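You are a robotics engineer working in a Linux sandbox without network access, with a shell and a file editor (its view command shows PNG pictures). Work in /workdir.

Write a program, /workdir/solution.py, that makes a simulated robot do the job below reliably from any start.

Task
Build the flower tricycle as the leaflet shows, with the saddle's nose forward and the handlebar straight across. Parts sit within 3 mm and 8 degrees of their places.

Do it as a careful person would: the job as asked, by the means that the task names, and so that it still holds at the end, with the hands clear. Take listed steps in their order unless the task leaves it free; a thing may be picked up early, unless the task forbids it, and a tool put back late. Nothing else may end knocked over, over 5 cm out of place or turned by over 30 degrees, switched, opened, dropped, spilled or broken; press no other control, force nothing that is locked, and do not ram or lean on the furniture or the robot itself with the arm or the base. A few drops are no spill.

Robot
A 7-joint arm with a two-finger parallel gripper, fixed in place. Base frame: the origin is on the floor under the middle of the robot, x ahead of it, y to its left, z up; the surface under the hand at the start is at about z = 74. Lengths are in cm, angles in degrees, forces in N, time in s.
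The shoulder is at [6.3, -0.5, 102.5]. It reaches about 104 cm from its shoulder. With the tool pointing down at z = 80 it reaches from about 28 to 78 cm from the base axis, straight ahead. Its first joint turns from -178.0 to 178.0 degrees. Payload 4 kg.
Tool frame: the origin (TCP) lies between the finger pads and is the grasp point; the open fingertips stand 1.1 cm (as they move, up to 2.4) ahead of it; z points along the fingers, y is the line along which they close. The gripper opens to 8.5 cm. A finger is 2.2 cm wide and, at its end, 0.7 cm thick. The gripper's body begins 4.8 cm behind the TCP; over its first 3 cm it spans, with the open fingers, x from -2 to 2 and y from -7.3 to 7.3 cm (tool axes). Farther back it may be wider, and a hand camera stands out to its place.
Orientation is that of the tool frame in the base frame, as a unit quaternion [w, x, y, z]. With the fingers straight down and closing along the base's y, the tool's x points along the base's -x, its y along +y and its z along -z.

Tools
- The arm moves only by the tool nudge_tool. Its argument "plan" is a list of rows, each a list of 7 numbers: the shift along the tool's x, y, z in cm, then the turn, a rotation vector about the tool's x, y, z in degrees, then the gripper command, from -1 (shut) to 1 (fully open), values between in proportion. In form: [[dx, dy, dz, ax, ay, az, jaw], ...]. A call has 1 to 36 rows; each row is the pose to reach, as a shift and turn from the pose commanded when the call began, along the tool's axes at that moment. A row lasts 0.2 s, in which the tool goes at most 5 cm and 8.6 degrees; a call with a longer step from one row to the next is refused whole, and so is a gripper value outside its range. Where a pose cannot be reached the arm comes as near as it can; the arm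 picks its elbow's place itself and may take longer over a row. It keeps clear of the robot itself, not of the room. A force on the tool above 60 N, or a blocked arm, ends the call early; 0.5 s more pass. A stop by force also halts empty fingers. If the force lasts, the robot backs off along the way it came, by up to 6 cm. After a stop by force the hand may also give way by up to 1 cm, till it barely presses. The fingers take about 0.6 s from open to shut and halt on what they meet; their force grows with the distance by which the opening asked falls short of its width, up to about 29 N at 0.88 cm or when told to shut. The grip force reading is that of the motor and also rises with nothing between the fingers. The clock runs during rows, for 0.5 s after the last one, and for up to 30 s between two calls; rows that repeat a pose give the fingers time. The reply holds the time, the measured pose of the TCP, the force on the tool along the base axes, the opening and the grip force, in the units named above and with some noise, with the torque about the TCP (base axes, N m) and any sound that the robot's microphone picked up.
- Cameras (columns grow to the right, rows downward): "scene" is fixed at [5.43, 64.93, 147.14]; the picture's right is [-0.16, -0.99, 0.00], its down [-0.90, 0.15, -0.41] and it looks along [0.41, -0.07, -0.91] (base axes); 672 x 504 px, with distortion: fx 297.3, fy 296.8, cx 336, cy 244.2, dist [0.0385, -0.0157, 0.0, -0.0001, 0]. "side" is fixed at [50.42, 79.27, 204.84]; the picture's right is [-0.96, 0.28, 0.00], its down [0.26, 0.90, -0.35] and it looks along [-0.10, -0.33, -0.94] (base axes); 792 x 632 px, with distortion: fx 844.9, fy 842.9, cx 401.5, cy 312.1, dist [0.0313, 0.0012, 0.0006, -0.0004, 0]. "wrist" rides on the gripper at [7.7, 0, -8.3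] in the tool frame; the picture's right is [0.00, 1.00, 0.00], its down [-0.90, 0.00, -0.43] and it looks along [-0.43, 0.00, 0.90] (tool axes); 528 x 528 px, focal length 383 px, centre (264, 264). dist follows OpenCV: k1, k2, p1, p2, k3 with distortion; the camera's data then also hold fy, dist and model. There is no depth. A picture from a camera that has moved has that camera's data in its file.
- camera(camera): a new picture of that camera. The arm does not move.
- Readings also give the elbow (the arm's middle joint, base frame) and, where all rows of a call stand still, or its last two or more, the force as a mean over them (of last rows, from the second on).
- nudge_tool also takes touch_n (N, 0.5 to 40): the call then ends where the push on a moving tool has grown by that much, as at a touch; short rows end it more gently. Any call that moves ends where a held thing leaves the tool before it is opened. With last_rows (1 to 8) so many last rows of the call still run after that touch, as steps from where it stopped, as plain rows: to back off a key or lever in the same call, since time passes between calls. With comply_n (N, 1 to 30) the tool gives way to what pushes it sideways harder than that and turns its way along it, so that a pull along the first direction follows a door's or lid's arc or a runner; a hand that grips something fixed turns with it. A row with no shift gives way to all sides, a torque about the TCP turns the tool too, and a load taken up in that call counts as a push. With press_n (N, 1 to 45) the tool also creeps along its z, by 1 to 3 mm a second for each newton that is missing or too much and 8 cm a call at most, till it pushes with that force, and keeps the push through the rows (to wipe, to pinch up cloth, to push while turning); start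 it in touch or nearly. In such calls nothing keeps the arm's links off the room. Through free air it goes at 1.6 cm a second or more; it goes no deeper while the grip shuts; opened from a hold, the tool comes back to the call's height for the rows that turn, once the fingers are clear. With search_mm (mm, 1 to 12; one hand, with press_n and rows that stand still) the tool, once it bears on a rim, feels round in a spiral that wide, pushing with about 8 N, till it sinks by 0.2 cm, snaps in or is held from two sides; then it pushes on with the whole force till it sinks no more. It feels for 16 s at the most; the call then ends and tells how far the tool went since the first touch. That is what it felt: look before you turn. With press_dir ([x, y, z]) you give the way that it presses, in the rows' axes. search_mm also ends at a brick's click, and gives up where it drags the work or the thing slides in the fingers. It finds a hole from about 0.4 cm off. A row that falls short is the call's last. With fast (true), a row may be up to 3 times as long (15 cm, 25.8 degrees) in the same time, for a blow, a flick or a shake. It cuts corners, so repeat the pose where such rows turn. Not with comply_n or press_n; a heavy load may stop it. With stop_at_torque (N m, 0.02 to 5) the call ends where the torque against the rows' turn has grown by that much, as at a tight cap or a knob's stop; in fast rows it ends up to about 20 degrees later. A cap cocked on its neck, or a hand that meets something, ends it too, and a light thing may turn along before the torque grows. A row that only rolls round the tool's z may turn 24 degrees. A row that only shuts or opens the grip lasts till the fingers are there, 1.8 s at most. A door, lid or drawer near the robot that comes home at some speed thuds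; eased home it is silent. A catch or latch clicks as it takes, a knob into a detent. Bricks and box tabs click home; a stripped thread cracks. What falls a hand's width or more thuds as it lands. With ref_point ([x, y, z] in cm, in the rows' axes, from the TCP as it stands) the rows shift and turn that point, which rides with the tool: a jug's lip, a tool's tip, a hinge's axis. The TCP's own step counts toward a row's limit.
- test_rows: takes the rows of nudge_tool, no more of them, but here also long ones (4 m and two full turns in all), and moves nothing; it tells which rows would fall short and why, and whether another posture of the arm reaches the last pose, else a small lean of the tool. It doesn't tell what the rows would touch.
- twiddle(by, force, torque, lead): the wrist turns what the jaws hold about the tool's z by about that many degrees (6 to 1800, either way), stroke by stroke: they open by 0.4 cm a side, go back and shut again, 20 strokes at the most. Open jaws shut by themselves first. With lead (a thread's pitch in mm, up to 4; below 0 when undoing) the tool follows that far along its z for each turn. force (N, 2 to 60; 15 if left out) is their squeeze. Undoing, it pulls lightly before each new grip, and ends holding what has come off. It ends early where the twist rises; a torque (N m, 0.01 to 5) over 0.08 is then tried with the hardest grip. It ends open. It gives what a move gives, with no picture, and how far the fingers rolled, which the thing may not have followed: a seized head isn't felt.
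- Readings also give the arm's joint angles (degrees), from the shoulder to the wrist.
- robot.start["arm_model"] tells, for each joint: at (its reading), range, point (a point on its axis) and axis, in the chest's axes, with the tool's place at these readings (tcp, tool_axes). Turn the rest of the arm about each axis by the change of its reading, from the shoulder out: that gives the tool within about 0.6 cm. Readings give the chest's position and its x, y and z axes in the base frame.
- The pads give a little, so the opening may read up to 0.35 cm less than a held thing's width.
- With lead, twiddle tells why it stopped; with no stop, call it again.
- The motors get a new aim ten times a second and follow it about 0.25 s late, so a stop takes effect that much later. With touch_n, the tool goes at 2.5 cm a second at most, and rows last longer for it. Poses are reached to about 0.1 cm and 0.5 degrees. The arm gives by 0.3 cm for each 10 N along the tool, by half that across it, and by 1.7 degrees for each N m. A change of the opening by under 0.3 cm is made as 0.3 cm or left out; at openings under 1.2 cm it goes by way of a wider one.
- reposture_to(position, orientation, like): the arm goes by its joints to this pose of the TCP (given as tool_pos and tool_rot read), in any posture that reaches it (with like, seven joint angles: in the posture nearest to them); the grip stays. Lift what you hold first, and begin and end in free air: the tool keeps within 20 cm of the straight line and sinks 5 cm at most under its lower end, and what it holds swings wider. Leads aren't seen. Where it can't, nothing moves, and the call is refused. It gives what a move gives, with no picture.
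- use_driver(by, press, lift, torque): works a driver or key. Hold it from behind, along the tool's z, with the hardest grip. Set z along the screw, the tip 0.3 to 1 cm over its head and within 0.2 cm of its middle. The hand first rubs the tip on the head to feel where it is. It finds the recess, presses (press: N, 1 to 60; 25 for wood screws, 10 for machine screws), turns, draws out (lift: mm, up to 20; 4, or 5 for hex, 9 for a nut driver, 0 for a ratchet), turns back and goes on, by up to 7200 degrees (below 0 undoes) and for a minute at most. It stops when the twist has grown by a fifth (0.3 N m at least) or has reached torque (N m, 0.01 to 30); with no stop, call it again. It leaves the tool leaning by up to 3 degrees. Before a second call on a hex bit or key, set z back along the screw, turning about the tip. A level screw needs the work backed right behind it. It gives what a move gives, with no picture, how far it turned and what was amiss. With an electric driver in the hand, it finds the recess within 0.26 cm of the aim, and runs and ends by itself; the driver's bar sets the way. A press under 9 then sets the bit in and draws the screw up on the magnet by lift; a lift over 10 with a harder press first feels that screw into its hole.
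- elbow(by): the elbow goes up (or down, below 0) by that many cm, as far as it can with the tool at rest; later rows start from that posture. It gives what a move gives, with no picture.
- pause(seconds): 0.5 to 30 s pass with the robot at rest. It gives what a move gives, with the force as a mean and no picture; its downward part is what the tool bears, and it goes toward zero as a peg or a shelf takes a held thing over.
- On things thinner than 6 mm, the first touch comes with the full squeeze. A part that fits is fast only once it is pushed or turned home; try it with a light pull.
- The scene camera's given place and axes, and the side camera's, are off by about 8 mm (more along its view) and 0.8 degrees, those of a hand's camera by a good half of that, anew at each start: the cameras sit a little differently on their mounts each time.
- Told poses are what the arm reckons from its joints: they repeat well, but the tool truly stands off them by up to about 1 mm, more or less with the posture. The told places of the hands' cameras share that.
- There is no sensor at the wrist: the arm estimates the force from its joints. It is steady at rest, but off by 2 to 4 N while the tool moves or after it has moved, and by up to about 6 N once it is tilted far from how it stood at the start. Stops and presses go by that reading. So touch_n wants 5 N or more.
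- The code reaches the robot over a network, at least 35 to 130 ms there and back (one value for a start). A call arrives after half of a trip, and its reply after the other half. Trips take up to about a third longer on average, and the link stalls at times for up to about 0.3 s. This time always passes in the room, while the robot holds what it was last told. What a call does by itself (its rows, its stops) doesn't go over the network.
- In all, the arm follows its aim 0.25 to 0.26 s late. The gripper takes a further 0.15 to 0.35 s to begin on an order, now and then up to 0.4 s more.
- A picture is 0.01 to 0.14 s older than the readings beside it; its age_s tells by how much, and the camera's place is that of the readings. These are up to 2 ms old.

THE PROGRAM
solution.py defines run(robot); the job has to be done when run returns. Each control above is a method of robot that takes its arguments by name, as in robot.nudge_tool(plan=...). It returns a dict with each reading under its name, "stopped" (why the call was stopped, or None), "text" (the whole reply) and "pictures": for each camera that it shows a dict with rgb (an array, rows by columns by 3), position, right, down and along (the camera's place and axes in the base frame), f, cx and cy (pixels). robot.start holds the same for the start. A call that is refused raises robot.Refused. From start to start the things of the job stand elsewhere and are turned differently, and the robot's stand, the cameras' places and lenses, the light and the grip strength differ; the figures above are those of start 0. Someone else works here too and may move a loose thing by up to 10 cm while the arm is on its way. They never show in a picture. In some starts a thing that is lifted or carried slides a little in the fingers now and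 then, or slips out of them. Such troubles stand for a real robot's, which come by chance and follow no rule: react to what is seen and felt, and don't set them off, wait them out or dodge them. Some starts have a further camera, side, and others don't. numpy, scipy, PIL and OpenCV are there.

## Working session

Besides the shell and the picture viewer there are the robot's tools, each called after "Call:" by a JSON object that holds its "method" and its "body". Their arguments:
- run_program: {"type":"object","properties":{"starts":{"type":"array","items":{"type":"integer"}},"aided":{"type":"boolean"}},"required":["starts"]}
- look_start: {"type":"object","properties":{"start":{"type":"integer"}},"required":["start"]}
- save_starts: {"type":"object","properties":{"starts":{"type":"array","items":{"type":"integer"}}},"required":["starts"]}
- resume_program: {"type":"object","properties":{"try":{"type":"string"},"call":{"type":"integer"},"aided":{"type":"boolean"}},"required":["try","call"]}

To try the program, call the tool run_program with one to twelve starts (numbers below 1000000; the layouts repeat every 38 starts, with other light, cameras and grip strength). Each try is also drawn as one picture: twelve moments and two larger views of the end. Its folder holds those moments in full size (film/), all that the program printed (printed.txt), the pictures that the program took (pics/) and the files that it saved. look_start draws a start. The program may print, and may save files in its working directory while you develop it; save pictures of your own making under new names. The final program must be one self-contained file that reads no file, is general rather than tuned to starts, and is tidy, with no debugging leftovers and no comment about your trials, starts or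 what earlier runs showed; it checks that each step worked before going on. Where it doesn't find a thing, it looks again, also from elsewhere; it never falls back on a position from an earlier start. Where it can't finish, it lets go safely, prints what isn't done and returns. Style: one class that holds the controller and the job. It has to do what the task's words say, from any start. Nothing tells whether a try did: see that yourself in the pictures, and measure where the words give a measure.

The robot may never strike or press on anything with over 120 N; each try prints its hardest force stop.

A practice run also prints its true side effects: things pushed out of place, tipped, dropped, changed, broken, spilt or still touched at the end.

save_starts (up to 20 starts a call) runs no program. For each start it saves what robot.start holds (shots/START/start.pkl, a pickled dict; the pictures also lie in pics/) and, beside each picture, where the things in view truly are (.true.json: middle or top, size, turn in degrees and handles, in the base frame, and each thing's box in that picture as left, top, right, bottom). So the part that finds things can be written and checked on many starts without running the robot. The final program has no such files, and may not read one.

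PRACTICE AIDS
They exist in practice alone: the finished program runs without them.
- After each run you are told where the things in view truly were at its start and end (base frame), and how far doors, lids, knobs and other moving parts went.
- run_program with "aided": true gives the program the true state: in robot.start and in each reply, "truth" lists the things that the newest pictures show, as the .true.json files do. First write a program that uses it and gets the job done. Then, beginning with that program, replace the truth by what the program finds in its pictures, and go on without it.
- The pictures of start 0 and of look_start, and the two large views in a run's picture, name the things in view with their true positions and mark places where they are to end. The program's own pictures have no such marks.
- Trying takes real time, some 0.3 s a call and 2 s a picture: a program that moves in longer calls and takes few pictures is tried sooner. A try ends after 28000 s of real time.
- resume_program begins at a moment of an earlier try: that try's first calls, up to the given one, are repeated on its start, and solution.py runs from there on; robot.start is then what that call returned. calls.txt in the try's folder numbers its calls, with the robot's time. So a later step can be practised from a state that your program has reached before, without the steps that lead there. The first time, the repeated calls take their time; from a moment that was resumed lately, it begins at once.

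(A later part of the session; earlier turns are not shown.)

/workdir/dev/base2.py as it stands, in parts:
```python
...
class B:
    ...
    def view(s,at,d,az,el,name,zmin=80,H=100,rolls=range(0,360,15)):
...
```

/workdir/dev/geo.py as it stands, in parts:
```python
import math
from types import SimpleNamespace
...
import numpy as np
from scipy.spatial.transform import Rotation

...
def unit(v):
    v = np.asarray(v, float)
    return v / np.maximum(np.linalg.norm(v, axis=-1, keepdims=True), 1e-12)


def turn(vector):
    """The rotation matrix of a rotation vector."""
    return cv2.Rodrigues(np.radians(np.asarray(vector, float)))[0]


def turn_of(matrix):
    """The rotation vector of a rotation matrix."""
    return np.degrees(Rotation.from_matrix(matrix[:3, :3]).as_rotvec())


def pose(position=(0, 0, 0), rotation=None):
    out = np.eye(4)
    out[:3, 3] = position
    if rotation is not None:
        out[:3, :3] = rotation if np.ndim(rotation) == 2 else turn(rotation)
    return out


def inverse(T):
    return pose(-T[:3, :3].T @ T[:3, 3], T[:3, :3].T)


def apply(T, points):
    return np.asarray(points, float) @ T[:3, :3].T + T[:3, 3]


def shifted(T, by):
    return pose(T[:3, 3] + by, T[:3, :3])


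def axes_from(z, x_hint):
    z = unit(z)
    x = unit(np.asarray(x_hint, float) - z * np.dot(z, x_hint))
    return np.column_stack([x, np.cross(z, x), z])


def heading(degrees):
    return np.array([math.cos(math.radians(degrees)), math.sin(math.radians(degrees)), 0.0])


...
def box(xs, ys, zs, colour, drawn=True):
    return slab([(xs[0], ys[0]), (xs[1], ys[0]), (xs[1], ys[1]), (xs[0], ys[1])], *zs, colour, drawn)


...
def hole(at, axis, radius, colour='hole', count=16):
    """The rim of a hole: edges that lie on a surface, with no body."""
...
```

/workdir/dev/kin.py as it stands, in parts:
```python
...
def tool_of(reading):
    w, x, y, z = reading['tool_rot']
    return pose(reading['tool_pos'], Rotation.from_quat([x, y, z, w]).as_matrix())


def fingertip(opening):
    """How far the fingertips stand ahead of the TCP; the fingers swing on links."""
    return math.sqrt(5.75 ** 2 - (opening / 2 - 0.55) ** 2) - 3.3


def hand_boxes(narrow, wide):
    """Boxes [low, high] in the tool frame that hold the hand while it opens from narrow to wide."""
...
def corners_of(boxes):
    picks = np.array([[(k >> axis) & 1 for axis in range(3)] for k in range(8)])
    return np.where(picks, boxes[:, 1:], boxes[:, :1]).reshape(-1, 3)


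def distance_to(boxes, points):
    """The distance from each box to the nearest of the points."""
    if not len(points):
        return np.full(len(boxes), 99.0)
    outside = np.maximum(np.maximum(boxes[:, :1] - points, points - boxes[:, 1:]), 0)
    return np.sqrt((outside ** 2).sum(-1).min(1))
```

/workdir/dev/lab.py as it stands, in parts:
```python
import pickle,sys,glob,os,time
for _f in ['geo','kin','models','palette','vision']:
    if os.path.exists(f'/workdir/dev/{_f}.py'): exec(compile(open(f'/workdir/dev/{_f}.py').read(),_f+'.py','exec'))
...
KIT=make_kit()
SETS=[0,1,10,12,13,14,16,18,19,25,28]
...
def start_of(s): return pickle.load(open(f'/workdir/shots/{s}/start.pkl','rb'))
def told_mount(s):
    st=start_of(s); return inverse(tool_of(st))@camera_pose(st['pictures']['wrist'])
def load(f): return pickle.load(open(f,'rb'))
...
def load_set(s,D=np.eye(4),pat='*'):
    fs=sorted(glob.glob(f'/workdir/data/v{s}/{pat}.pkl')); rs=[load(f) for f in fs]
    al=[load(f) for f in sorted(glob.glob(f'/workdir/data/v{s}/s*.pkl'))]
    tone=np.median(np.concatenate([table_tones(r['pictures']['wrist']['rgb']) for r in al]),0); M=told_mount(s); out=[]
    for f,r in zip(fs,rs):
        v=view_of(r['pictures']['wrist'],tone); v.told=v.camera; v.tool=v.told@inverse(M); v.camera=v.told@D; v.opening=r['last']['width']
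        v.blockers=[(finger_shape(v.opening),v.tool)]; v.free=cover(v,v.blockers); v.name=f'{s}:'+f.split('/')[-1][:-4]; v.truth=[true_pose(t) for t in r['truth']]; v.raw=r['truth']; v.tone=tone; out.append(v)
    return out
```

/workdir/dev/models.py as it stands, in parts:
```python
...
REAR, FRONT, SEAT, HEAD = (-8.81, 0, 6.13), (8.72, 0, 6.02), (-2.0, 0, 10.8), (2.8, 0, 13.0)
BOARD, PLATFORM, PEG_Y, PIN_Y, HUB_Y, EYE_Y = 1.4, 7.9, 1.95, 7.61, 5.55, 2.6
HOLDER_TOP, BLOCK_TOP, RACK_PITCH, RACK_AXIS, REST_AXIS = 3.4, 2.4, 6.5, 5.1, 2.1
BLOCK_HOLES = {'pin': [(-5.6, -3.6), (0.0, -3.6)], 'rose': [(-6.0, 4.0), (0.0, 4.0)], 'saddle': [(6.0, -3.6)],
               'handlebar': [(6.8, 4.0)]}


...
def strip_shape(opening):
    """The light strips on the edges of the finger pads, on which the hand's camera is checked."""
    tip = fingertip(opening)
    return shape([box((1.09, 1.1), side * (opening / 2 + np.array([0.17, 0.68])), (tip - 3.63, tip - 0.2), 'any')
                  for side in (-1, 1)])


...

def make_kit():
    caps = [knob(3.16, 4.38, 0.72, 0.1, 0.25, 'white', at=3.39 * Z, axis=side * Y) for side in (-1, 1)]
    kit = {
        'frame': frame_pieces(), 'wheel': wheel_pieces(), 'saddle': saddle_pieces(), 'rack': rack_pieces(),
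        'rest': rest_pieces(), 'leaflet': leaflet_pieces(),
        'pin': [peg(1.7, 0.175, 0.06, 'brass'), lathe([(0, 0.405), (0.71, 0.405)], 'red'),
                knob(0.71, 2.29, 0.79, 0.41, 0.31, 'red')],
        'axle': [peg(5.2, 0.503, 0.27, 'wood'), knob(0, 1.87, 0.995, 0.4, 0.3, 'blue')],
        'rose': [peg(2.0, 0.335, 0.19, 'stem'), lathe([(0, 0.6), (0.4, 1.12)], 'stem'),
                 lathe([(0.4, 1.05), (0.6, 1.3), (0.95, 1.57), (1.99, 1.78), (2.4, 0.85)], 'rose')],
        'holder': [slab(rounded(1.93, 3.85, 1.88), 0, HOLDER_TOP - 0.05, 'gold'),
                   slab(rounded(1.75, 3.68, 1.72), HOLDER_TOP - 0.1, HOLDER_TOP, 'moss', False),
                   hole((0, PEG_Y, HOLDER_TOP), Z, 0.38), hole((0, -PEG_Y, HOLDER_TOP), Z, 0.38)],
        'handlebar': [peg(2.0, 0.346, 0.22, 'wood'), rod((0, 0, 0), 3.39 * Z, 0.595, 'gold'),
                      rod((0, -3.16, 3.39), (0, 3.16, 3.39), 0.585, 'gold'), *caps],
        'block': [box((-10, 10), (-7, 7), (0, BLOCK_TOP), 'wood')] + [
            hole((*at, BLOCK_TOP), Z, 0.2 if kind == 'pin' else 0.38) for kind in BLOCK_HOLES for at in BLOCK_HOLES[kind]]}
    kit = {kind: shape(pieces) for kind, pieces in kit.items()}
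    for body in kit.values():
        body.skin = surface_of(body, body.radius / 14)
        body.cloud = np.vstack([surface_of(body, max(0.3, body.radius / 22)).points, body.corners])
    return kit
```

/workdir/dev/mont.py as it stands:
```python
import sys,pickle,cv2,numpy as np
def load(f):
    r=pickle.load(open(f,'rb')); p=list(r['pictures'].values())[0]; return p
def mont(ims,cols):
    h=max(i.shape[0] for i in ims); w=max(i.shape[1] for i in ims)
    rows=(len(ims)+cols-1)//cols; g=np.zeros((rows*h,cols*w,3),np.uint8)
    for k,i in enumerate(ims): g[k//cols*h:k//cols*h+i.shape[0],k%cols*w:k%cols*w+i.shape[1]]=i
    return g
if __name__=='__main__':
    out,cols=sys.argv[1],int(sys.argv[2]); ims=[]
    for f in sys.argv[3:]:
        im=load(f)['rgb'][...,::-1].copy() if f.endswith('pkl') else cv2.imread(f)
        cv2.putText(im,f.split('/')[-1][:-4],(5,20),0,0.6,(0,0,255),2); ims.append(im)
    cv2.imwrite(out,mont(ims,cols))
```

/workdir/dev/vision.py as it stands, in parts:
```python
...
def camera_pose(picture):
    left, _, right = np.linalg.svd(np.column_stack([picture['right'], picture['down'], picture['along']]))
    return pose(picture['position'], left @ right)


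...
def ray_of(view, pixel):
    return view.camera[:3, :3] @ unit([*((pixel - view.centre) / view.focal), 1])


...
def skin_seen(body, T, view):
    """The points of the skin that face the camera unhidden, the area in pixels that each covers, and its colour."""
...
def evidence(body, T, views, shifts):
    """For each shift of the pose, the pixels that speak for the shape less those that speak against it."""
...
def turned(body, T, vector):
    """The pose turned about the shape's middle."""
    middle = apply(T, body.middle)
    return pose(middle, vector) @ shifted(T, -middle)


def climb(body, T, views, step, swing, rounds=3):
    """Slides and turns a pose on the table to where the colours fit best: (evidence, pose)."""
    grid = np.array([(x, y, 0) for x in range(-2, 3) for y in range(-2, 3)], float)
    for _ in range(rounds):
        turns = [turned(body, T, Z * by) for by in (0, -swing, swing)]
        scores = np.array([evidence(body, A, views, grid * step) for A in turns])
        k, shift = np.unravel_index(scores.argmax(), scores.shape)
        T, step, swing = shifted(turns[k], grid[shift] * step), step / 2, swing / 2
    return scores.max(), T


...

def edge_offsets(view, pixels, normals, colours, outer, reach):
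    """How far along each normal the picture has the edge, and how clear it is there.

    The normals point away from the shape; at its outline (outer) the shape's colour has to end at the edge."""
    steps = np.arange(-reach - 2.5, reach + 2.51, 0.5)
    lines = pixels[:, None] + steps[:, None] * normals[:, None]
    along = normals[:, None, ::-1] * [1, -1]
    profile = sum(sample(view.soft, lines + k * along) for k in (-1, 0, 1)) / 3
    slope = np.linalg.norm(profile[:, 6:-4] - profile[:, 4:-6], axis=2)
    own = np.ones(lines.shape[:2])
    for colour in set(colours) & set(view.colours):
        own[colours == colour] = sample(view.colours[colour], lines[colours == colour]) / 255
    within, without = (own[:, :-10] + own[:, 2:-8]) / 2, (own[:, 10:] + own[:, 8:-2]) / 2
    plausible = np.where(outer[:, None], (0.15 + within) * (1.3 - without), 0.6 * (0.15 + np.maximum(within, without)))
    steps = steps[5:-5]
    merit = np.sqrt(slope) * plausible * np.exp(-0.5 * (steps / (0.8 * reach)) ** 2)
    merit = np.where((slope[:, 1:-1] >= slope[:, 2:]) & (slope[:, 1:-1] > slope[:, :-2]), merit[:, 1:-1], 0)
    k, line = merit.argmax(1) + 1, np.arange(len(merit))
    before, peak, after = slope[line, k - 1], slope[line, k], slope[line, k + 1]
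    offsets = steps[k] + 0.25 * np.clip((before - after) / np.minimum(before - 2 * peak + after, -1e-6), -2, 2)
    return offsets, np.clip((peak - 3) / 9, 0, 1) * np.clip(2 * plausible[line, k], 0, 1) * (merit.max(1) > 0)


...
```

```bash
cd /workdir && cat > dev/t3.py <<'E'
exec(open('/workdir/dev/lab.py').read())
for s in SETS[:7]:
    M=told_mount(s); print(s,'start',M[:3,3],turn_of(M))
    L=[inverse(tool_of(r['last']))@camera_pose(r['pictures']['wrist']) for r in map(load,sorted(glob.glob(f'/workdir/data/v{s}/*.pkl')))]
    print('   ',np.array([m[:3,3] for m in L]).round(2).tolist(),turn_of(L[0]))
E
python3 dev/t3.py
```

```text
0 start [ 7.81   0.136 -8.33 ] [-20.047 -19.98   88.466]
    [[7.51, -0.04, -8.34], [7.75, -0.19, -8.32], [7.88, 0.0, -8.33], [7.56, 0.0, -8.46], [7.58, -0.07, -8.43], [7.61, -0.14, -8.39], [7.66, -0.17, -8.36], [7.73, -0.19, -8.35], [7.8, -0.13, -8.3]] [-19.958 -19.979  88.364]
1 start [ 7.81   0.056 -8.32 ] [-19.896 -19.931  88.409]
    [[7.57, -0.01, -8.35], [7.67, -0.15, -8.36], [7.84, -0.04, -8.32], [7.59, 0.1, -8.39], [7.57, -0.01, -8.43], [7.59, -0.06, -8.42], [7.62, -0.1, -8.34], [7.69, -0.11, -8.31], [7.7, -0.11, -8.31]] [-20.05  -20.007  88.362]
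10 start [ 7.6   0.17 -8.36] [-19.975 -19.822  88.39 ]
    [[7.67, -0.18, -8.36], [7.89, -0.05, -8.29], [7.76, 0.19, -8.34], [7.7, -0.2, -8.39], [7.73, -0.2, -8.31], [7.84, -0.15, -8.25], [7.87, -0.1, -8.26], [7.88, 0.0, -8.23], [7.88, 0.12, -8.24]] [-20.118 -20.05   88.319]
12 start [ 7.69  -0.155 -8.32 ] [-20.023 -19.912  88.31 ]
    [[7.83, 0.02, -8.32], [7.66, 0.13, -8.36], [7.54, -0.03, -8.34], [7.8, 0.09, -8.26], [7.72, 0.13, -8.3], [7.66, 0.16, -8.37], [7.61, 0.11, -8.38], [7.59, 0.08, -8.41], [7.55, 0.0, -8.42]] [-19.94  -19.997  88.297]
13 start [ 7.55   0.125 -8.33 ] [-19.892 -19.908  88.419]
    [[7.54, -0.17, -8.37], [7.81, -0.19, -8.35], [7.81, 0.14, -8.36], [7.73, -0.2, -8.34], [7.81, -0.17, -8.31], [7.86, -0.1, -8.25], [7.87, 0.01, -8.23], [7.87, 0.09, -8.24], [7.84, 0.12, -8.23]] [-20.081 -19.839  88.432]
14 start [ 7.82  0.03 -8.34] [-19.887 -19.942  88.295]
    [[7.55, 0.09, -8.33], [7.64, -0.14, -8.36], [7.79, -0.11, -8.31], [7.6, 0.1, -8.39], [7.57, -0.05, -8.45], [7.61, -0.06, -8.42], [7.61, -0.12, -8.41], [7.68, -0.17, -8.36], [7.7, -0.18, -8.34]] [-20.057 -19.92   88.345]
16 start [ 7.71  0.15 -8.34] [-20.015 -19.997  88.355]
    [[7.56, -0.11, -8.35], [7.77, -0.12, -8.33], [7.81, 0.05, -8.32], [7.59, -0.1, -8.39], [7.68, -0.16, -8.35], [7.68, -0.16, -8.34], [7.78, -0.12, -8.3], [7.82, -0.09, -8.28], [7.84, -0.05, -8.26]] [-19.928 -19.966  88.437]
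```

```bash
cd /workdir && cat > dev/t3.py <<'E'
exec(open('/workdir/dev/lab.py').read())
for s in SETS[:8]:
    st=start_of(s); R=[dict(last=st,pictures=st['pictures'])]+list(map(load,sorted(glob.glob(f'/workdir/data/v{s}/*.pkl'))))
    d=np.array([camera_pose(r['pictures']['wrist'])[:3,3]-apply(tool_of(r['last']),[7.7,0,-8.3]) for r in R])
    print(s,st['chest position'],d.mean(0),d.std(0))
    if s<2: print(d.T)
print(R[1]['last']); print({k:v for k,v in R[1]['pictures']['wrist'].items() if k!='rgb'}); print(st['arm_model'])
E
python3 dev/t3.py
```

```text
0 [0.01, 0.02, 102.46] [-0.14   0.116  0.038] [0.015 0.018 0.012]
[[-0.11  -0.146 -0.129 -0.137 -0.144 -0.141 -0.148 -0.152 -0.167 -0.126]
 [ 0.135  0.126  0.142  0.115  0.14   0.115  0.114  0.096  0.088  0.095]
 [ 0.03   0.041  0.027  0.03   0.053  0.042  0.022  0.03   0.057  0.051]]
1 [0.01, -0.01, 102.48] [-0.135  0.042  0.024] [0.026 0.019 0.02 ]
[[-0.11  -0.111 -0.147 -0.134 -0.176 -0.168 -0.159 -0.136 -0.1   -0.105]
 [ 0.055  0.07   0.051  0.049  0.028  0.064  0.031  0.026  0.036  0.005]
 [ 0.02   0.054  0.049  0.016  0.016  0.041  0.039 -0.009  0.005  0.01 ]]
10 [-0.01, -0.0, 102.49] [0.097 0.173 0.048] [0.019 0.005 0.014]
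12 [0.01, -0.0, 102.49] [-0.018 -0.155  0.028] [0.019 0.019 0.012]
13 [-0.01, -0.02, 102.48] [0.148 0.128 0.05 ] [0.015 0.026 0.017]
14 [-0.0, 0.01, 102.47] [-0.158  0.032  0.035] [0.019 0.029 0.013]
16 [-0.0, -0.01, 102.47] [-0.028  0.147  0.035] [0.018 0.018 0.012]
18 [0.02, 0.01, 102.49] [-0.194 -0.002  0.044] [0.03  0.026 0.025]
{'stopped': None, 'text': "t: 25.1\ntool_pos: [42.48, 7.92, 99.48]\ntool_rot: [0.002, 0.812, -0.584, -0.001]\nwrist_force: [1.4, -0.4, -0.3]\nmean force: [1.38, -0.35, -0.3]\nft_torque: [0.08, 0.07, 0.09]\nwidth: 6.41\ngrasp_force: 0.1\njoint angles: [13.1, 12.2, 1.3, 102.6, -0.2, 65.4, -83.3]\nelbow: [14.81, 1.51, 143.58]\njoints allow a turn about the tool's z of: [100.0, -330.0]\nchest position: [0.02, 0.01, 102.49]\nchest axes: [[1.0, 0.0, 0.0], [0.0, 1.0, 0.0], [0.0, 0.0, 1.0]]", 't': 25.1, 'tool_pos': [42.48, 7.92, 99.48], 'tool_rot': [0.002, 0.812, -0.584, -0.001], 'wrist_force': [1.4, -0.4, -0.3], 'mean force': [1.38, -0.35, -0.3], 'ft_torque': [0.08, 0.07, 0.09], 'width': 6.41, 'grasp_force': 0.1, 'joint angles': [13.1, 12.2, 1.3, 102.6, -0.2, 65.4, -83.3], 'elbow': [14.81, 1.51, 143.58], "joints allow a turn about the tool's z of": [100.0, -330.0], 'chest position': [0.02, 0.01, 102.49], 'chest axes': [[1.0, 0.0, 0.0], [0.0, 1.0, 0.0], [0.0, 0.0, 1.0]], 'truth': [{'name': 'tricycle frame', 'centre': [41.8, 9.9, 80.5], 'size': [28.0, 17.2, 13.0], 'yaw': 35.0, 'tilt': 0, 'foot_top_z': [74.0, 87.0]}, {'name': 'coiled paper wheel', 'centre': [40.2, 42.0, 79.1], 'size': [9.0, 9.0, 3.2], 'yaw': -120.0, 'tilt': 90, 'foot_top_z': [74.4, 83.8]}, {'name': 'coiled paper wheel', 'centre': [45.9, 38.7, 79.1], 'size': [9.0, 9.0, 3.2], 'yaw': -120.0, 'tilt': 90, 'foot_top_z': [74.4, 83.8]}, {'name': 'coiled paper wheel', 'centre': [51.6, 35.7, 79.1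], 'size': [9.0, 9.0, 3.2], 'yaw': -120.0, 'tilt': 90, 'foot_top_z': [74.4, 83.8]}, {'name': 'red linchpin', 'centre': [40.4, -15.3, 74.8], 'size': [1.6, 1.6, 4.0], 'yaw': 151.0, 'tilt': 90, 'foot_top_z': [74.0, 75.6]}, {'name': 'orange paper rose', 'centre': [63.1, -29.0, 76.2], 'size': [3.6, 3.6, 4.4], 'yaw': -51.0, 'tilt': 0, 'foot_top_z': [74.0, 78.4]}, {'name': 'red linchpin', 'centre': [61.5, 2.3, 74.8], 'size': [1.6, 1.6, 4.0], 'yaw': -163.0, 'tilt': 90, 'foot_top_z': [74.0, 75.6]}, {'name': 'orange paper rose', 'centre': [53.7, -33.7, 76.2], 'size': [3.6, 3.6, 4.4], 'yaw': -99.0, 'tilt': 0, 'foot_top_z': [74.0, 78.4]}, {'name': 'black saddle', 'centre': [46.0, -26.6, 76.3], 'size': [4.2, 3.1, 3.8], 'yaw': -65.0, 'tilt': 0, 'foot_top_z': [74.4, 78.2]}, {'name': 'gold handlebar', 'centre': [54.0, -27.3, 77.5], 'size': [1.4, 8.8, 6.1], 'yaw': -90.0, 'tilt': 0, 'foot_top_z': [74.4, 80.5]}, {'name': 'blue-headed axle', 'centre': [31.3, -14.0, 76.1], 'size': [2.0, 2.0, 7.1], 'yaw': -73.0, 'tilt': 90, 'foot_top_z': [75.1, 77.1]}, {'name': 'woven flower holder', 'centre': [33.0, -29.8, 75.7], 'size': [4.1, 7.6, 3.4], 'yaw': 19.0, 'tilt': 0, 'foot_top_z': [74.0, 77.4]}, {'name': 'axle rest', 'centre': [30.7, -14.2, 75.1], 'size': [4.0, 8.0, 2.2], 'yaw': -73.0, 'tilt': 0, 'foot_top_z': [74.0, 76.2]}, {'name': 'leaflet', 'centre': [75.8, 1.5, 87.3], 'size': [42.0, 19.3, 26.5], 'yaw': -93.0, 'tilt': 0, 'foot_top_z': [74.0, 100.5]}, {'name': 'pin block', 'centre': [50.0, -20.5, 75.2], 'size': [20.0, 14.0, 2.4], 'yaw': -90.0, 'tilt': 0, 'foot_top_z': [74.0, 76.4]}, {'name': 'wheel stand', 'centre': [45.9, 38.9, 75.0], 'size': [9.0, 18.0, 2.0], 'yaw': -120.0, 'tilt': 0, 'foot_top_z': [74.0, 76.0]}]}
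{'position': array([ 44.73,   0.65, 107.8 ]), 'right': array([-0.949, -0.316,  0.004]), 'down': array([-0.284,  0.857,  0.431]), 'along': array([-0.14 ,  0.408, -0.902]), 'f': 382.7, 'cx': 264.0, 'cy': 264.0, 'age_s': 0.022}
{'at': [-1.05, 14.48, -35.85, 100.49, 9.14, 67.95, 142.62], 'range': [[-175.0, 175.0], [-126.0, 126.0], [-175.0, 175.0], [2.0, 145.0], [-175.0, 175.0], [-117.0, 117.0], [-175.0, 175.0]], 'point': [[6.0, 0.0, -12.84], [5.99, -0.54, 0.0], [11.24, -1.27, 20.37], [16.15, -0.84, 40.83], [31.15, 11.4, 33.1], [38.94, 17.37, 29.12], [38.93, 17.38, 12.37]], 'axis': [[0.0, 0.0, 1.0], [0.0183, 0.9998, 0.0], [-0.2501, 0.0046, -0.9682], [-0.5521, 0.8208, 0.1465], [-0.7366, -0.5625, 0.3756], [-0.6071, 0.7946, -0.0007], [-0.0003, 0.0007, 1.0]], 'slides': [False, False, False, False, False, False, False], 'tcp': [38.94, 17.37, -1.83], 'tool_axes': [[-1.0, -0.0001, -0.0003], [-0.0001, 1.0, -0.0007], [0.0003, -0.0007, -1.0]]}
```

```bash
cd /workdir && python3 - <<'E'
s=open('/workdir/dev/lab.py').read()
s=s.replace("return inverse(tool_of(st))@camera_pose(st['pictures']['wrist'])","return pose([7.7,0,-8.3],(inverse(tool_of(st))@camera_pose(st['pictures']['wrist']))[:3,:3])")
s=s.replace("    for f,r in zip(fs,rs):\n","    dl=np.mean([r['pictures']['wrist']['position']-apply(tool_of(r['last']),[7.7,0,-8.3]) for r in al],0)\n    for f,r in zip(fs,rs):\n").replace("v.told=v.camera;","v.told=shifted(v.camera,-dl);")
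open('/workdir/dev/lab.py','w').write(s)
E
python3 dev/cal_strip2.py
```

```text
0 [0.82 0.84 0.83] [ 0.45  0.05 -0.47 -0.24 -0.23  0.31  0.01  0.04 -0.   -0.03] 2.5 [ 0.02  0.02 -0.18] [0.01 0.   0.03]
1 [0.83 0.85 0.86] [ 0.23 -0.09  0.2   0.16 -0.6  -0.02 -0.05 -0.06 -0.    0.25] 3.1 [ 0.01  0.01 -0.14] [0.01 0.   0.01]
10 [0.85 0.85 0.88] [-0.34  0.38 -0.05  0.09  0.32 -0.34 -0.13  0.07 -0.    0.77] 5.6 [ 0.01  0.   -0.12] [0.   0.   0.01]
12 [0.78 0.78 0.74] [-0.1   0.14 -0.01 -0.59 -0.17 -0.32 -0.02  0.08 -0.   -0.57] 3.9 [-0.01  0.05 -0.09] [0.01 0.   0.01]
13 [0.83 0.83 0.86] [ 0.42  0.36  0.33  0.19  0.34  0.05 -0.03 -0.04 -0.    0.18] 2.0 [ 0.01  0.04 -0.1 ] [0.01 0.   0.01]
14 [0.9  0.84 0.86] [ 0.22 -0.03  1.36 -0.42  0.09  0.27 -0.07 -0.05  0.   -0.57] 4.3 [ 0.02  0.   -0.14] [0.01 0.   0.  ]
16 [0.86 0.89 0.83] [ 0.18  0.03  0.92  0.06 -0.04 -0.1   0.04  0.03 -0.   -0.1 ] 2.5 [ 0.02  0.02 -0.15] [0.01 0.   0.01]
18 [0.82 0.85 0.77] [ 0.29  0.49  0.27  0.34 -0.01  0.38 -0.02  0.03  0.   -0.73] 4.3 [ 0.01  0.05 -0.16] [0.01 0.   0.02]
19 [0.85 0.83 0.79] [-0.22 -0.14  0.02 -0.12 -0.19  0.21  0.04 -0.    0.    0.26] 1.6 [ 0.02  0.01 -0.13] [0.01 0.   0.01]
25 [0.83 0.85 0.8 ] [ 0.05  0.56 -0.21 -0.29 -0.03  0.3  -0.05  0.08 -0.    0.53] 2.0 [-0.   -0.   -0.18] [0.01 0.   0.02]
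28 [0.85 0.85 0.85] [-0.02 -0.28  0.09 -0.13  0.32 -0.   -0.02 -0.05  0.    0.1 ] 2.5 [ 0.01 -0.   -0.09] [0.01 0.   0.01]
[ 0.012  0.017 -0.134] [0.009 0.018 0.03 ]
```

```bash
cd /workdir && cp data/DV2.pkl data/DV.pkl && python3 - <<'E'
s=open('/workdir/dev/models.py').read()
s=s.replace("box((1.09, 1.1), side * (opening / 2 + np.array([0.17, 0.68])), (tip - 3.63, tip - 0.2), 'any')","box((1.1, 1.11), side * (opening / 2 + np.array([0.19, 0.7])), (tip - 3.76, tip - 0.33), 'any')")
s=s.replace("""BLOCK_HOLES = {'pin': [(-5.6, -3.6), (0.0, -3.6)], 'rose': [(-6.0, 4.0), (0.0, 4.0)], 'saddle': [(6.0, -3.6)],
               'handlebar': [(6.8, 4.0)]}
""","")
a=s.index("def make_kit")
s=s[:a]+'''def rest_pose(body, up, height=None, yaws=range(0, 360, 15), handy=False):
    """A way to lie on a level top at z = 0: the direction in the shape that points up, and its origin's height.

    Where the shape's z isn't upright, its peg points along x. Parts are put aside only in handy rests."""
    up = unit(up)
    rotation = axes_from(up, -Z if abs(up[2]) < 0.99 else X).T
    lowest = (body.corners @ up).min()
    return SimpleNamespace(pose=pose(Z * (-lowest if height is None else height), rotation), up=up, yaws=yaws, handy=handy)


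def leaning(way, degrees):
    return np.asarray(way) * math.sin(math.radians(degrees)) + Z * math.cos(math.radians(degrees))


def flat_grip(middle, closing, width, across, sizes, cost=0.0):
    """A grip on two opposite faces; the patch is what the pads should cover, across and along them."""
    grid = np.linspace(-1, 1, 5)
    patch = [a * sizes[0] * np.asarray(across) + b * sizes[1] * np.cross(closing, across) for a in grid for b in grid]
    return SimpleNamespace(middle=np.array(middle, float), closing=np.array(closing, float), width=width,
                           patch=np.array(patch), cost=cost)


def rod_grips(middle, axis, width, half_length, cost=0.0):
    """The grips from all sides on a round piece."""
    return [flat_grip(middle, turn(axis * spin) @ X, width, axis, (half_length, 0), cost) for spin in range(0, 180, 15)]


def describe_handling(kit):
    """Adds the key colours and their area, the rests, the grips, and the turns that leave each part the same."""
    half, once, side = range(0, 180, 15), [0], heading(71.5)
    flanks = [-side, -side * [1, -1, 1]]
    spins, halves = [pose(rotation=Z * a) for a in range(0, 360, 15)], [np.eye(4), pose(rotation=Z * 180)]
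    handling = {
        'leaflet': (['print'], 500, [dict(up=Z)], [], []),
        'frame': (['walnut'], 250, [dict(up=Z)], [], []),
        'block': (['wood'], 250, [dict(up=Z, yaws=half)], [], []),
        'rack': (['wood'], 70, [dict(up=Z, yaws=half)], [], []),
        'rest': (['wood'], 16, [dict(up=Z)], [], []),
        'wheel': (['brown', 'white'], 20,
                  [dict(up=X, height=RACK_AXIS, yaws=half), dict(up=X, yaws=half), dict(up=Z, yaws=once),
                   dict(up=leaning(X, 15), yaws=range(0, 360, 30))],
                  [flat_grip(3.25 * heading(a), Z, 1.46, heading(a), (0.9, 0.8)) for a in range(0, 360, 15)]
                  + [g for z in (-1.2, 1.2) for g in rod_grips(z * Z, Z, 2.0, 0.35, 4)],
                  [flip @ spin for flip in (np.eye(4), pose(rotation=X * 180)) for spin in spins]),
        'pin': (['red'], 2.5,
                [dict(up=X, handy=True), dict(up=Z, height=BLOCK_TOP, yaws=once), dict(up=Z, yaws=once),
                 dict(up=-Z, yaws=once)], rod_grips(1.55 * Z, Z, 1.58, 0.43), spins),
        'axle': (['blue'], 3.4, [dict(up=X, height=REST_AXIS), dict(up=leaning(X, 83), handy=True), dict(up=-Z, yaws=once)],
                 rod_grips(1.05 * Z, Z, 1.99, 0.5), spins),
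        'holder': (['moss', 'gold'], 26,
                   [dict(up=Z, yaws=half, handy=True), dict(up=X), dict(up=-Z, yaws=half)],
                   [flat_grip(2.3 * Z, X, 3.86, Y, (0.8, 0.9)), flat_grip(1.1 * Z, X, 3.86, Y, (0.8, 0.9), 1),
                    flat_grip(1.7 * Z, Y, 7.7, X, (0.1, 1.0), 4)], halves),
        'rose': (['rose', 'stem'], 9.5,
                 [dict(up=Z, yaws=once), dict(up=Z, height=BLOCK_TOP, yaws=once), dict(up=-Z, yaws=once),
                  dict(up=leaning(X, 64), handy=True), dict(up=leaning(X, 85), handy=True)],
                 rod_grips(1.5 * Z, Z, 3.5, 0.55), spins),
        'saddle': (['black'], 6.5,
                   [dict(up=Z, height=BLOCK_TOP), dict(up=-Z), dict(up=X, handy=True), dict(up=-X)]
                   + [dict(up=leaning(flank, tilt), handy=tilt == 90) for flank in flanks for tilt in (90, 72)],
                   [flat_grip((0.105, 0, 1.2), X, 4.13, Y, (0.28, 0.42)),
                    flat_grip((-1.115, 0, 1.2), Y, 3.05, X, (0, 0.42), 1),
                    *[flat_grip((*at, 1.2), Z, 1.11, X, (0.3, 0.3), 3) for at in [(1.5, 0), (-1.2, 1), (-1.2, -1)]]],
                   [np.eye(4)]),
        'handlebar': (['gold'], 9,
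                      [dict(up=Z, height=BLOCK_TOP, yaws=half), dict(up=X, handy=True)],
                      [flat_grip(3.1 * Z, X, 1.18, Y, (0.8, 0.5)), *rod_grips(1.4 * Z, Z, 1.19, 0.8, 3)], halves)}
    for kind, (keys, area, rests, grips, alike) in handling.items():
        body = kit[kind]
        body.keys, body.key_area, body.grips, body.alike, body.round = keys, area, grips, alike, len(alike) > 2
        body.rests = [rest_pose(body, **rest) for rest in rests]


'''+s[a:]
s=s.replace("""        'block': [box((-10, 10), (-7, 7), (0, BLOCK_TOP), 'wood')] + [
            hole((*at, BLOCK_TOP), Z, 0.2 if kind == 'pin' else 0.38) for kind in BLOCK_HOLES for at in BLOCK_HOLES[kind]]}""","""        'block': [box((-10, 10), (-7, 7), (0, BLOCK_TOP), 'wood')]}""")
s=s.replace("max(0.3, body.radius / 22)).points, body.corners])\n    return kit","max(0.3, body.radius / 30)).points, body.corners])\n    describe_handling(kit)\n    return kit")
s+='''

def make_slots():
    """The leaflet's steps in their order: the part's seat on its host, the way it goes in, and how far."""
    def slot(name, kind, place, axis, way, stroke, host='frame'):
        return SimpleNamespace(name=name, kind=kind, seat=pose(place, axes_from(axis, X)), way=np.array(way, float),
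                               stroke=stroke, host=host, part=None)
    rear, front, sides = np.array(REAR), np.array(FRONT), (('left', 1), ('right', -1))
    return [*[slot(f'{name} rear wheel', 'wheel', rear + side * HUB_Y * Y, Y, -side * Y, 4.7) for name, side in sides],
            *[slot(f'{name} linchpin', 'pin', rear + [0, side * PIN_Y, 0.5], Z, -Z, 1.7) for name, side in sides],
            slot('front wheel', 'wheel', (FRONT[0], 0, BOARD + 4.49), Y, -Z, 2.3),
            slot('front axle', 'axle', front - EYE_Y * Y, -Y, Y, 5.2),
            slot('flower holder', 'holder', (REAR[0], 0, PLATFORM), Z, -Z, 1.0),
            *[slot(f'{name} rose', 'rose', (0, side * PEG_Y, HOLDER_TOP), Z, -Z, 2.0, 'holder') for name, side in sides],
            slot('saddle', 'saddle', SEAT, Z, -Z, 2.0), slot('handlebar', 'handlebar', HEAD, Z, -Z, 2.0)]
'''
s=s.replace("1.4, 7.9, 1.95, 7.61, 5.55, 2.6","1.4, 7.9, 1.95, 7.61, 5.47, 2.6").replace("HOLDER_TOP, BLOCK_TOP, RACK_PITCH, RACK_AXIS, REST_AXIS = 3.4, 2.4,","HOLDER_TOP, BLOCK_TOP, RACK_PITCH, RACK_AXIS, REST_AXIS = 3.4, 2.42,")
open('/workdir/dev/models.py','w').write(s)

s=open('/workdir/dev/vision.py').read()
a=s.index("def climb"); b=s.index("def edge_offsets")
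s=s[:a]+'''def lattice(count, first=X, second=Y):
    steps = range(-count, count + 1)
    return np.array([a * first + b * second for a in steps for b in steps])


def climb(body, T, views, step, swing, plane=(X, Y)):
    """Slides and turns a pose in a plane to where the colours fit best: (evidence, pose)."""
    grid = lattice(2, *plane)
    for _ in range(3):
        turns = [turned(body, T, np.cross(*plane) * by) for by in (0, -swing, swing)]
        scores = np.array([evidence(body, A, views, grid * step) for A in turns])
        k, shift = np.unravel_index(scores.argmax(), scores.shape)
        T, step, swing = shifted(turns[k], grid[shift] * step), step / 2, swing / 2
    return scores.max(), T


def patches_of(view, colours, free, scale):
    """The middles and areas of the patches of these colours; scale is in pixels to the cm."""
    mask = np.uint8(np.maximum.reduce([view.colours[c] for c in colours]) > 200) * free
    mask = cv2.morphologyEx(mask, cv2.MORPH_OPEN, np.ones((3, 3)))
    mask = cv2.morphologyEx(mask, cv2.MORPH_CLOSE, np.ones((int(scale / 8) * 2 + 3,) * 2))
    _, _, stats, middles = cv2.connectedComponentsWithStats(mask)
    return list(zip(middles[1:], stats[1:, 4]))


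def on_level(view, pixel, height):
    """Where the pixel's ray comes down to this height."""
    ray, eye = ray_of(view, pixel), view.camera[:3, 3]
    return eye + ray * (height - eye[2]) / min(ray[2], -0.05)


def match(body, floors, view, pixel, views, wide=2):
    """The poses that fit best for a shape whose key colours show at this pixel, with their rests."""
    step = body.radius / 9
    grid = lattice(wide) * step
    found = []
    for rest in body.rests:
        tried = []
        for floor in floors:
            for yaw in rest.yaws:
                T = pose(Z * floor, Z * yaw) @ rest.pose
                T = shifted(T, on_level(view, pixel, T[2, 3]) - T[:3, 3])
                points, areas, colours = skin_seen(body, T, view)
                weights = areas * (np.isin(colours, body.keys) + 1e-3)
                key = weights @ points / weights.sum()
                T = shifted(T, on_level(view, pixel, key[2]) - key)
                scores = evidence(body, T, views, grid)
                tried.append((scores.max(), shifted(T, grid[scores.argmax()]), rest))
        found += sorted(tried, key=lambda f: -f[0])[:2]
    found = sorted(found, key=lambda f: -f[0])[:6]
    found = sorted([(*climb(body, T, views, step / 2, 8), rest) for _, T, rest in found], key=lambda f: -f[0])
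    return [(T, rest) for score, T, rest in found[:4] if score > max(0.7 * found[0][0], 0)]


'''+s[b:]
open('/workdir/dev/vision.py','w').write(s)
E
cat > dev/plan.py <<'E'


# ---------------------------------------------------------------- grasps

SPARE = 1.1  # how much wider than the part the jaws stand as they go round it


def levelled(body, T):
    """For a round part, the same pose spun about its axis so that its y is level."""
    if not body.round or abs(T[2, 2]) > 0.99:
        return T
    return pose(T[:3, 3], axes_from(T[:3, 2], Z))


@functools.cache
def hand_corners(width):
    corners = corners_of(hand_boxes(width, min(width + SPARE, 8.5)))
    corners = corners[ConvexHull(corners).vertices]
    return np.column_stack([corners, np.ones(len(corners))])


def over_table(tools, width, table):
    """For tool poses [..., 4, 4], the hand's height over the table and the cost of that and of its tilt."""
    room = (tools[..., 2, :] @ hand_corners(width).T).min(-1) - table
    tilt = np.degrees(np.arccos(np.clip(-tools[..., 2, 2], -1, 1)))
    return np.where((room > 0.1) & (tilt < 96), (tilt / 45) ** 2 + 12 * np.maximum(0.3 - room, 0), np.inf)


def grasps_of(body, T, table):
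    """The ways to take a part that lies at T: [(cost, tool pose in the part's frame, grip)], cheapest first."""
    found = []
    down = -T[2, :3]
    for grip in body.grips:
        if abs(grip.closing @ down) > 0.6:
            continue
        steepest = unit(down - grip.closing * (grip.closing @ down))
        tip = fingertip(grip.width)
        offsets = np.array([(x, 0, depth - tip) for x in (0, -0.35, 0.35, -0.7, 0.7) for depth in (0.1, 0.3, 0.55, 0.8, 1.1)])
        for closing in (grip.closing, -grip.closing):
            for swing in np.arange(-75, 76, 7.5):
                along = turn(closing * swing) @ steepest
                axes = np.column_stack([np.cross(closing, along), closing, along])
                patch = grip.patch @ axes - offsets[:, None]
                inset = np.minimum(1.1 - np.abs(patch[..., 0]), tip - 0.1 - patch[..., 2])
                covered = np.clip(inset / 0.3 + 0.2, 0, 1).mean(1)
                tools = np.tile(pose(rotation=axes), (len(offsets), 1, 1))
                tools[:, :3, 3] = grip.middle + offsets @ axes.T
                costs = (grip.cost + 6 * (1 - covered) + 0.6 * np.abs(offsets[:, 0]) + 0.1 * offsets[:, 2] + 0.3
                         + over_table(T @ tools, grip.width, table))
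                found += [(cost, tool, grip) for cost, tool, share in zip(costs, tools, covered)
                          if share > 0.25 and np.isfinite(cost)]
    return sorted(found, key=lambda f: f[0])


def swept(boxes, by):
    """Boxes that hold these ones all along a shift."""
    return boxes + np.array([np.minimum(by, 0), np.maximum(by, 0)])


def room_for(boxes, T, cloud):
    """The least distance from the hand's boxes to the cloud, as far as it is under a few cm."""
    local = apply(inverse(T), cloud)
    local = local[((local > boxes[:, 0].min(0) - 4) & (local < boxes[:, 1].max(0) + 4)).all(1)]
    return distance_to(boxes, local)


def crowding(distances):
    """The cost of coming this close to things with the hand's boxes; the fingers may come closest."""
    spare = distances - np.where(np.arange(len(distances)) < 10, 0.12, 0.5)
    return np.inf if spare.min() < 0 else 5 * max(0, 1 - spare.min() / 0.6) ** 2 + max(0, 1 - spare[10:].min() / 2)


def key_of(T, step):
    return (T[:3, :3] * 30).round().astype(int).tobytes() + (T[:3, 3] / step).round().astype(int).tobytes()
E
cat > dev/t4.py <<'E'
exec(open('/workdir/dev/lab.py').read())
for k,b in KIT.items(): print(k,len(b.skin.points),len(b.cloud),len(b.planes),len(b.edges),[round(r.pose[2,3],2) for r in b.rests])
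E
sed -i 's/^import math$/import functools\nimport math/; s/^from scipy.spatial.transform import Rotation/from scipy.optimize import least_squares\nfrom scipy.spatial import ConvexHull, cKDTree\nfrom scipy.spatial.transform import Rotation/' dev/geo.py; sed -i "s/'palette','vision'\]/'palette','vision','plan','job']/" dev/lab.py; python3 dev/t4.py
```

```text
frame 874 4662 360 996 [np.float64(-0.0)]
wheel 1666 2309 236 620 [np.float64(5.1), np.float64(4.5), np.float64(1.59), np.float64(1.8)]
saddle 871 582 126 300 [np.float64(2.42), np.float64(1.76), np.float64(1.96), np.float64(2.17), np.float64(1.14), np.float64(0.88), np.float64(1.14), np.float64(0.88)]
rack 905 4266 42 12 [np.float64(-0.0)]
rest 935 1204 42 12 [np.float64(-0.0)]
leaflet 1288 5934 12 12 [np.float64(-0.0)]
pin 628 372 166 380 [np.float64(0.8), np.float64(2.42), np.float64(1.7), np.float64(2.29)]
axle 473 531 144 320 [np.float64(2.1), np.float64(1.08), np.float64(1.87)]
rose 1136 617 146 340 [np.float64(2.0), np.float64(2.42), np.float64(2.4), np.float64(1.06), np.float64(1.61)]
holder 1331 1453 60 116 [np.float64(-0.0), np.float64(1.93), np.float64(3.4)]
handlebar 374 962 282 636 [np.float64(2.42), np.float64(0.72)]
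block 944 4344 6 12 [np.float64(-0.0)]
```

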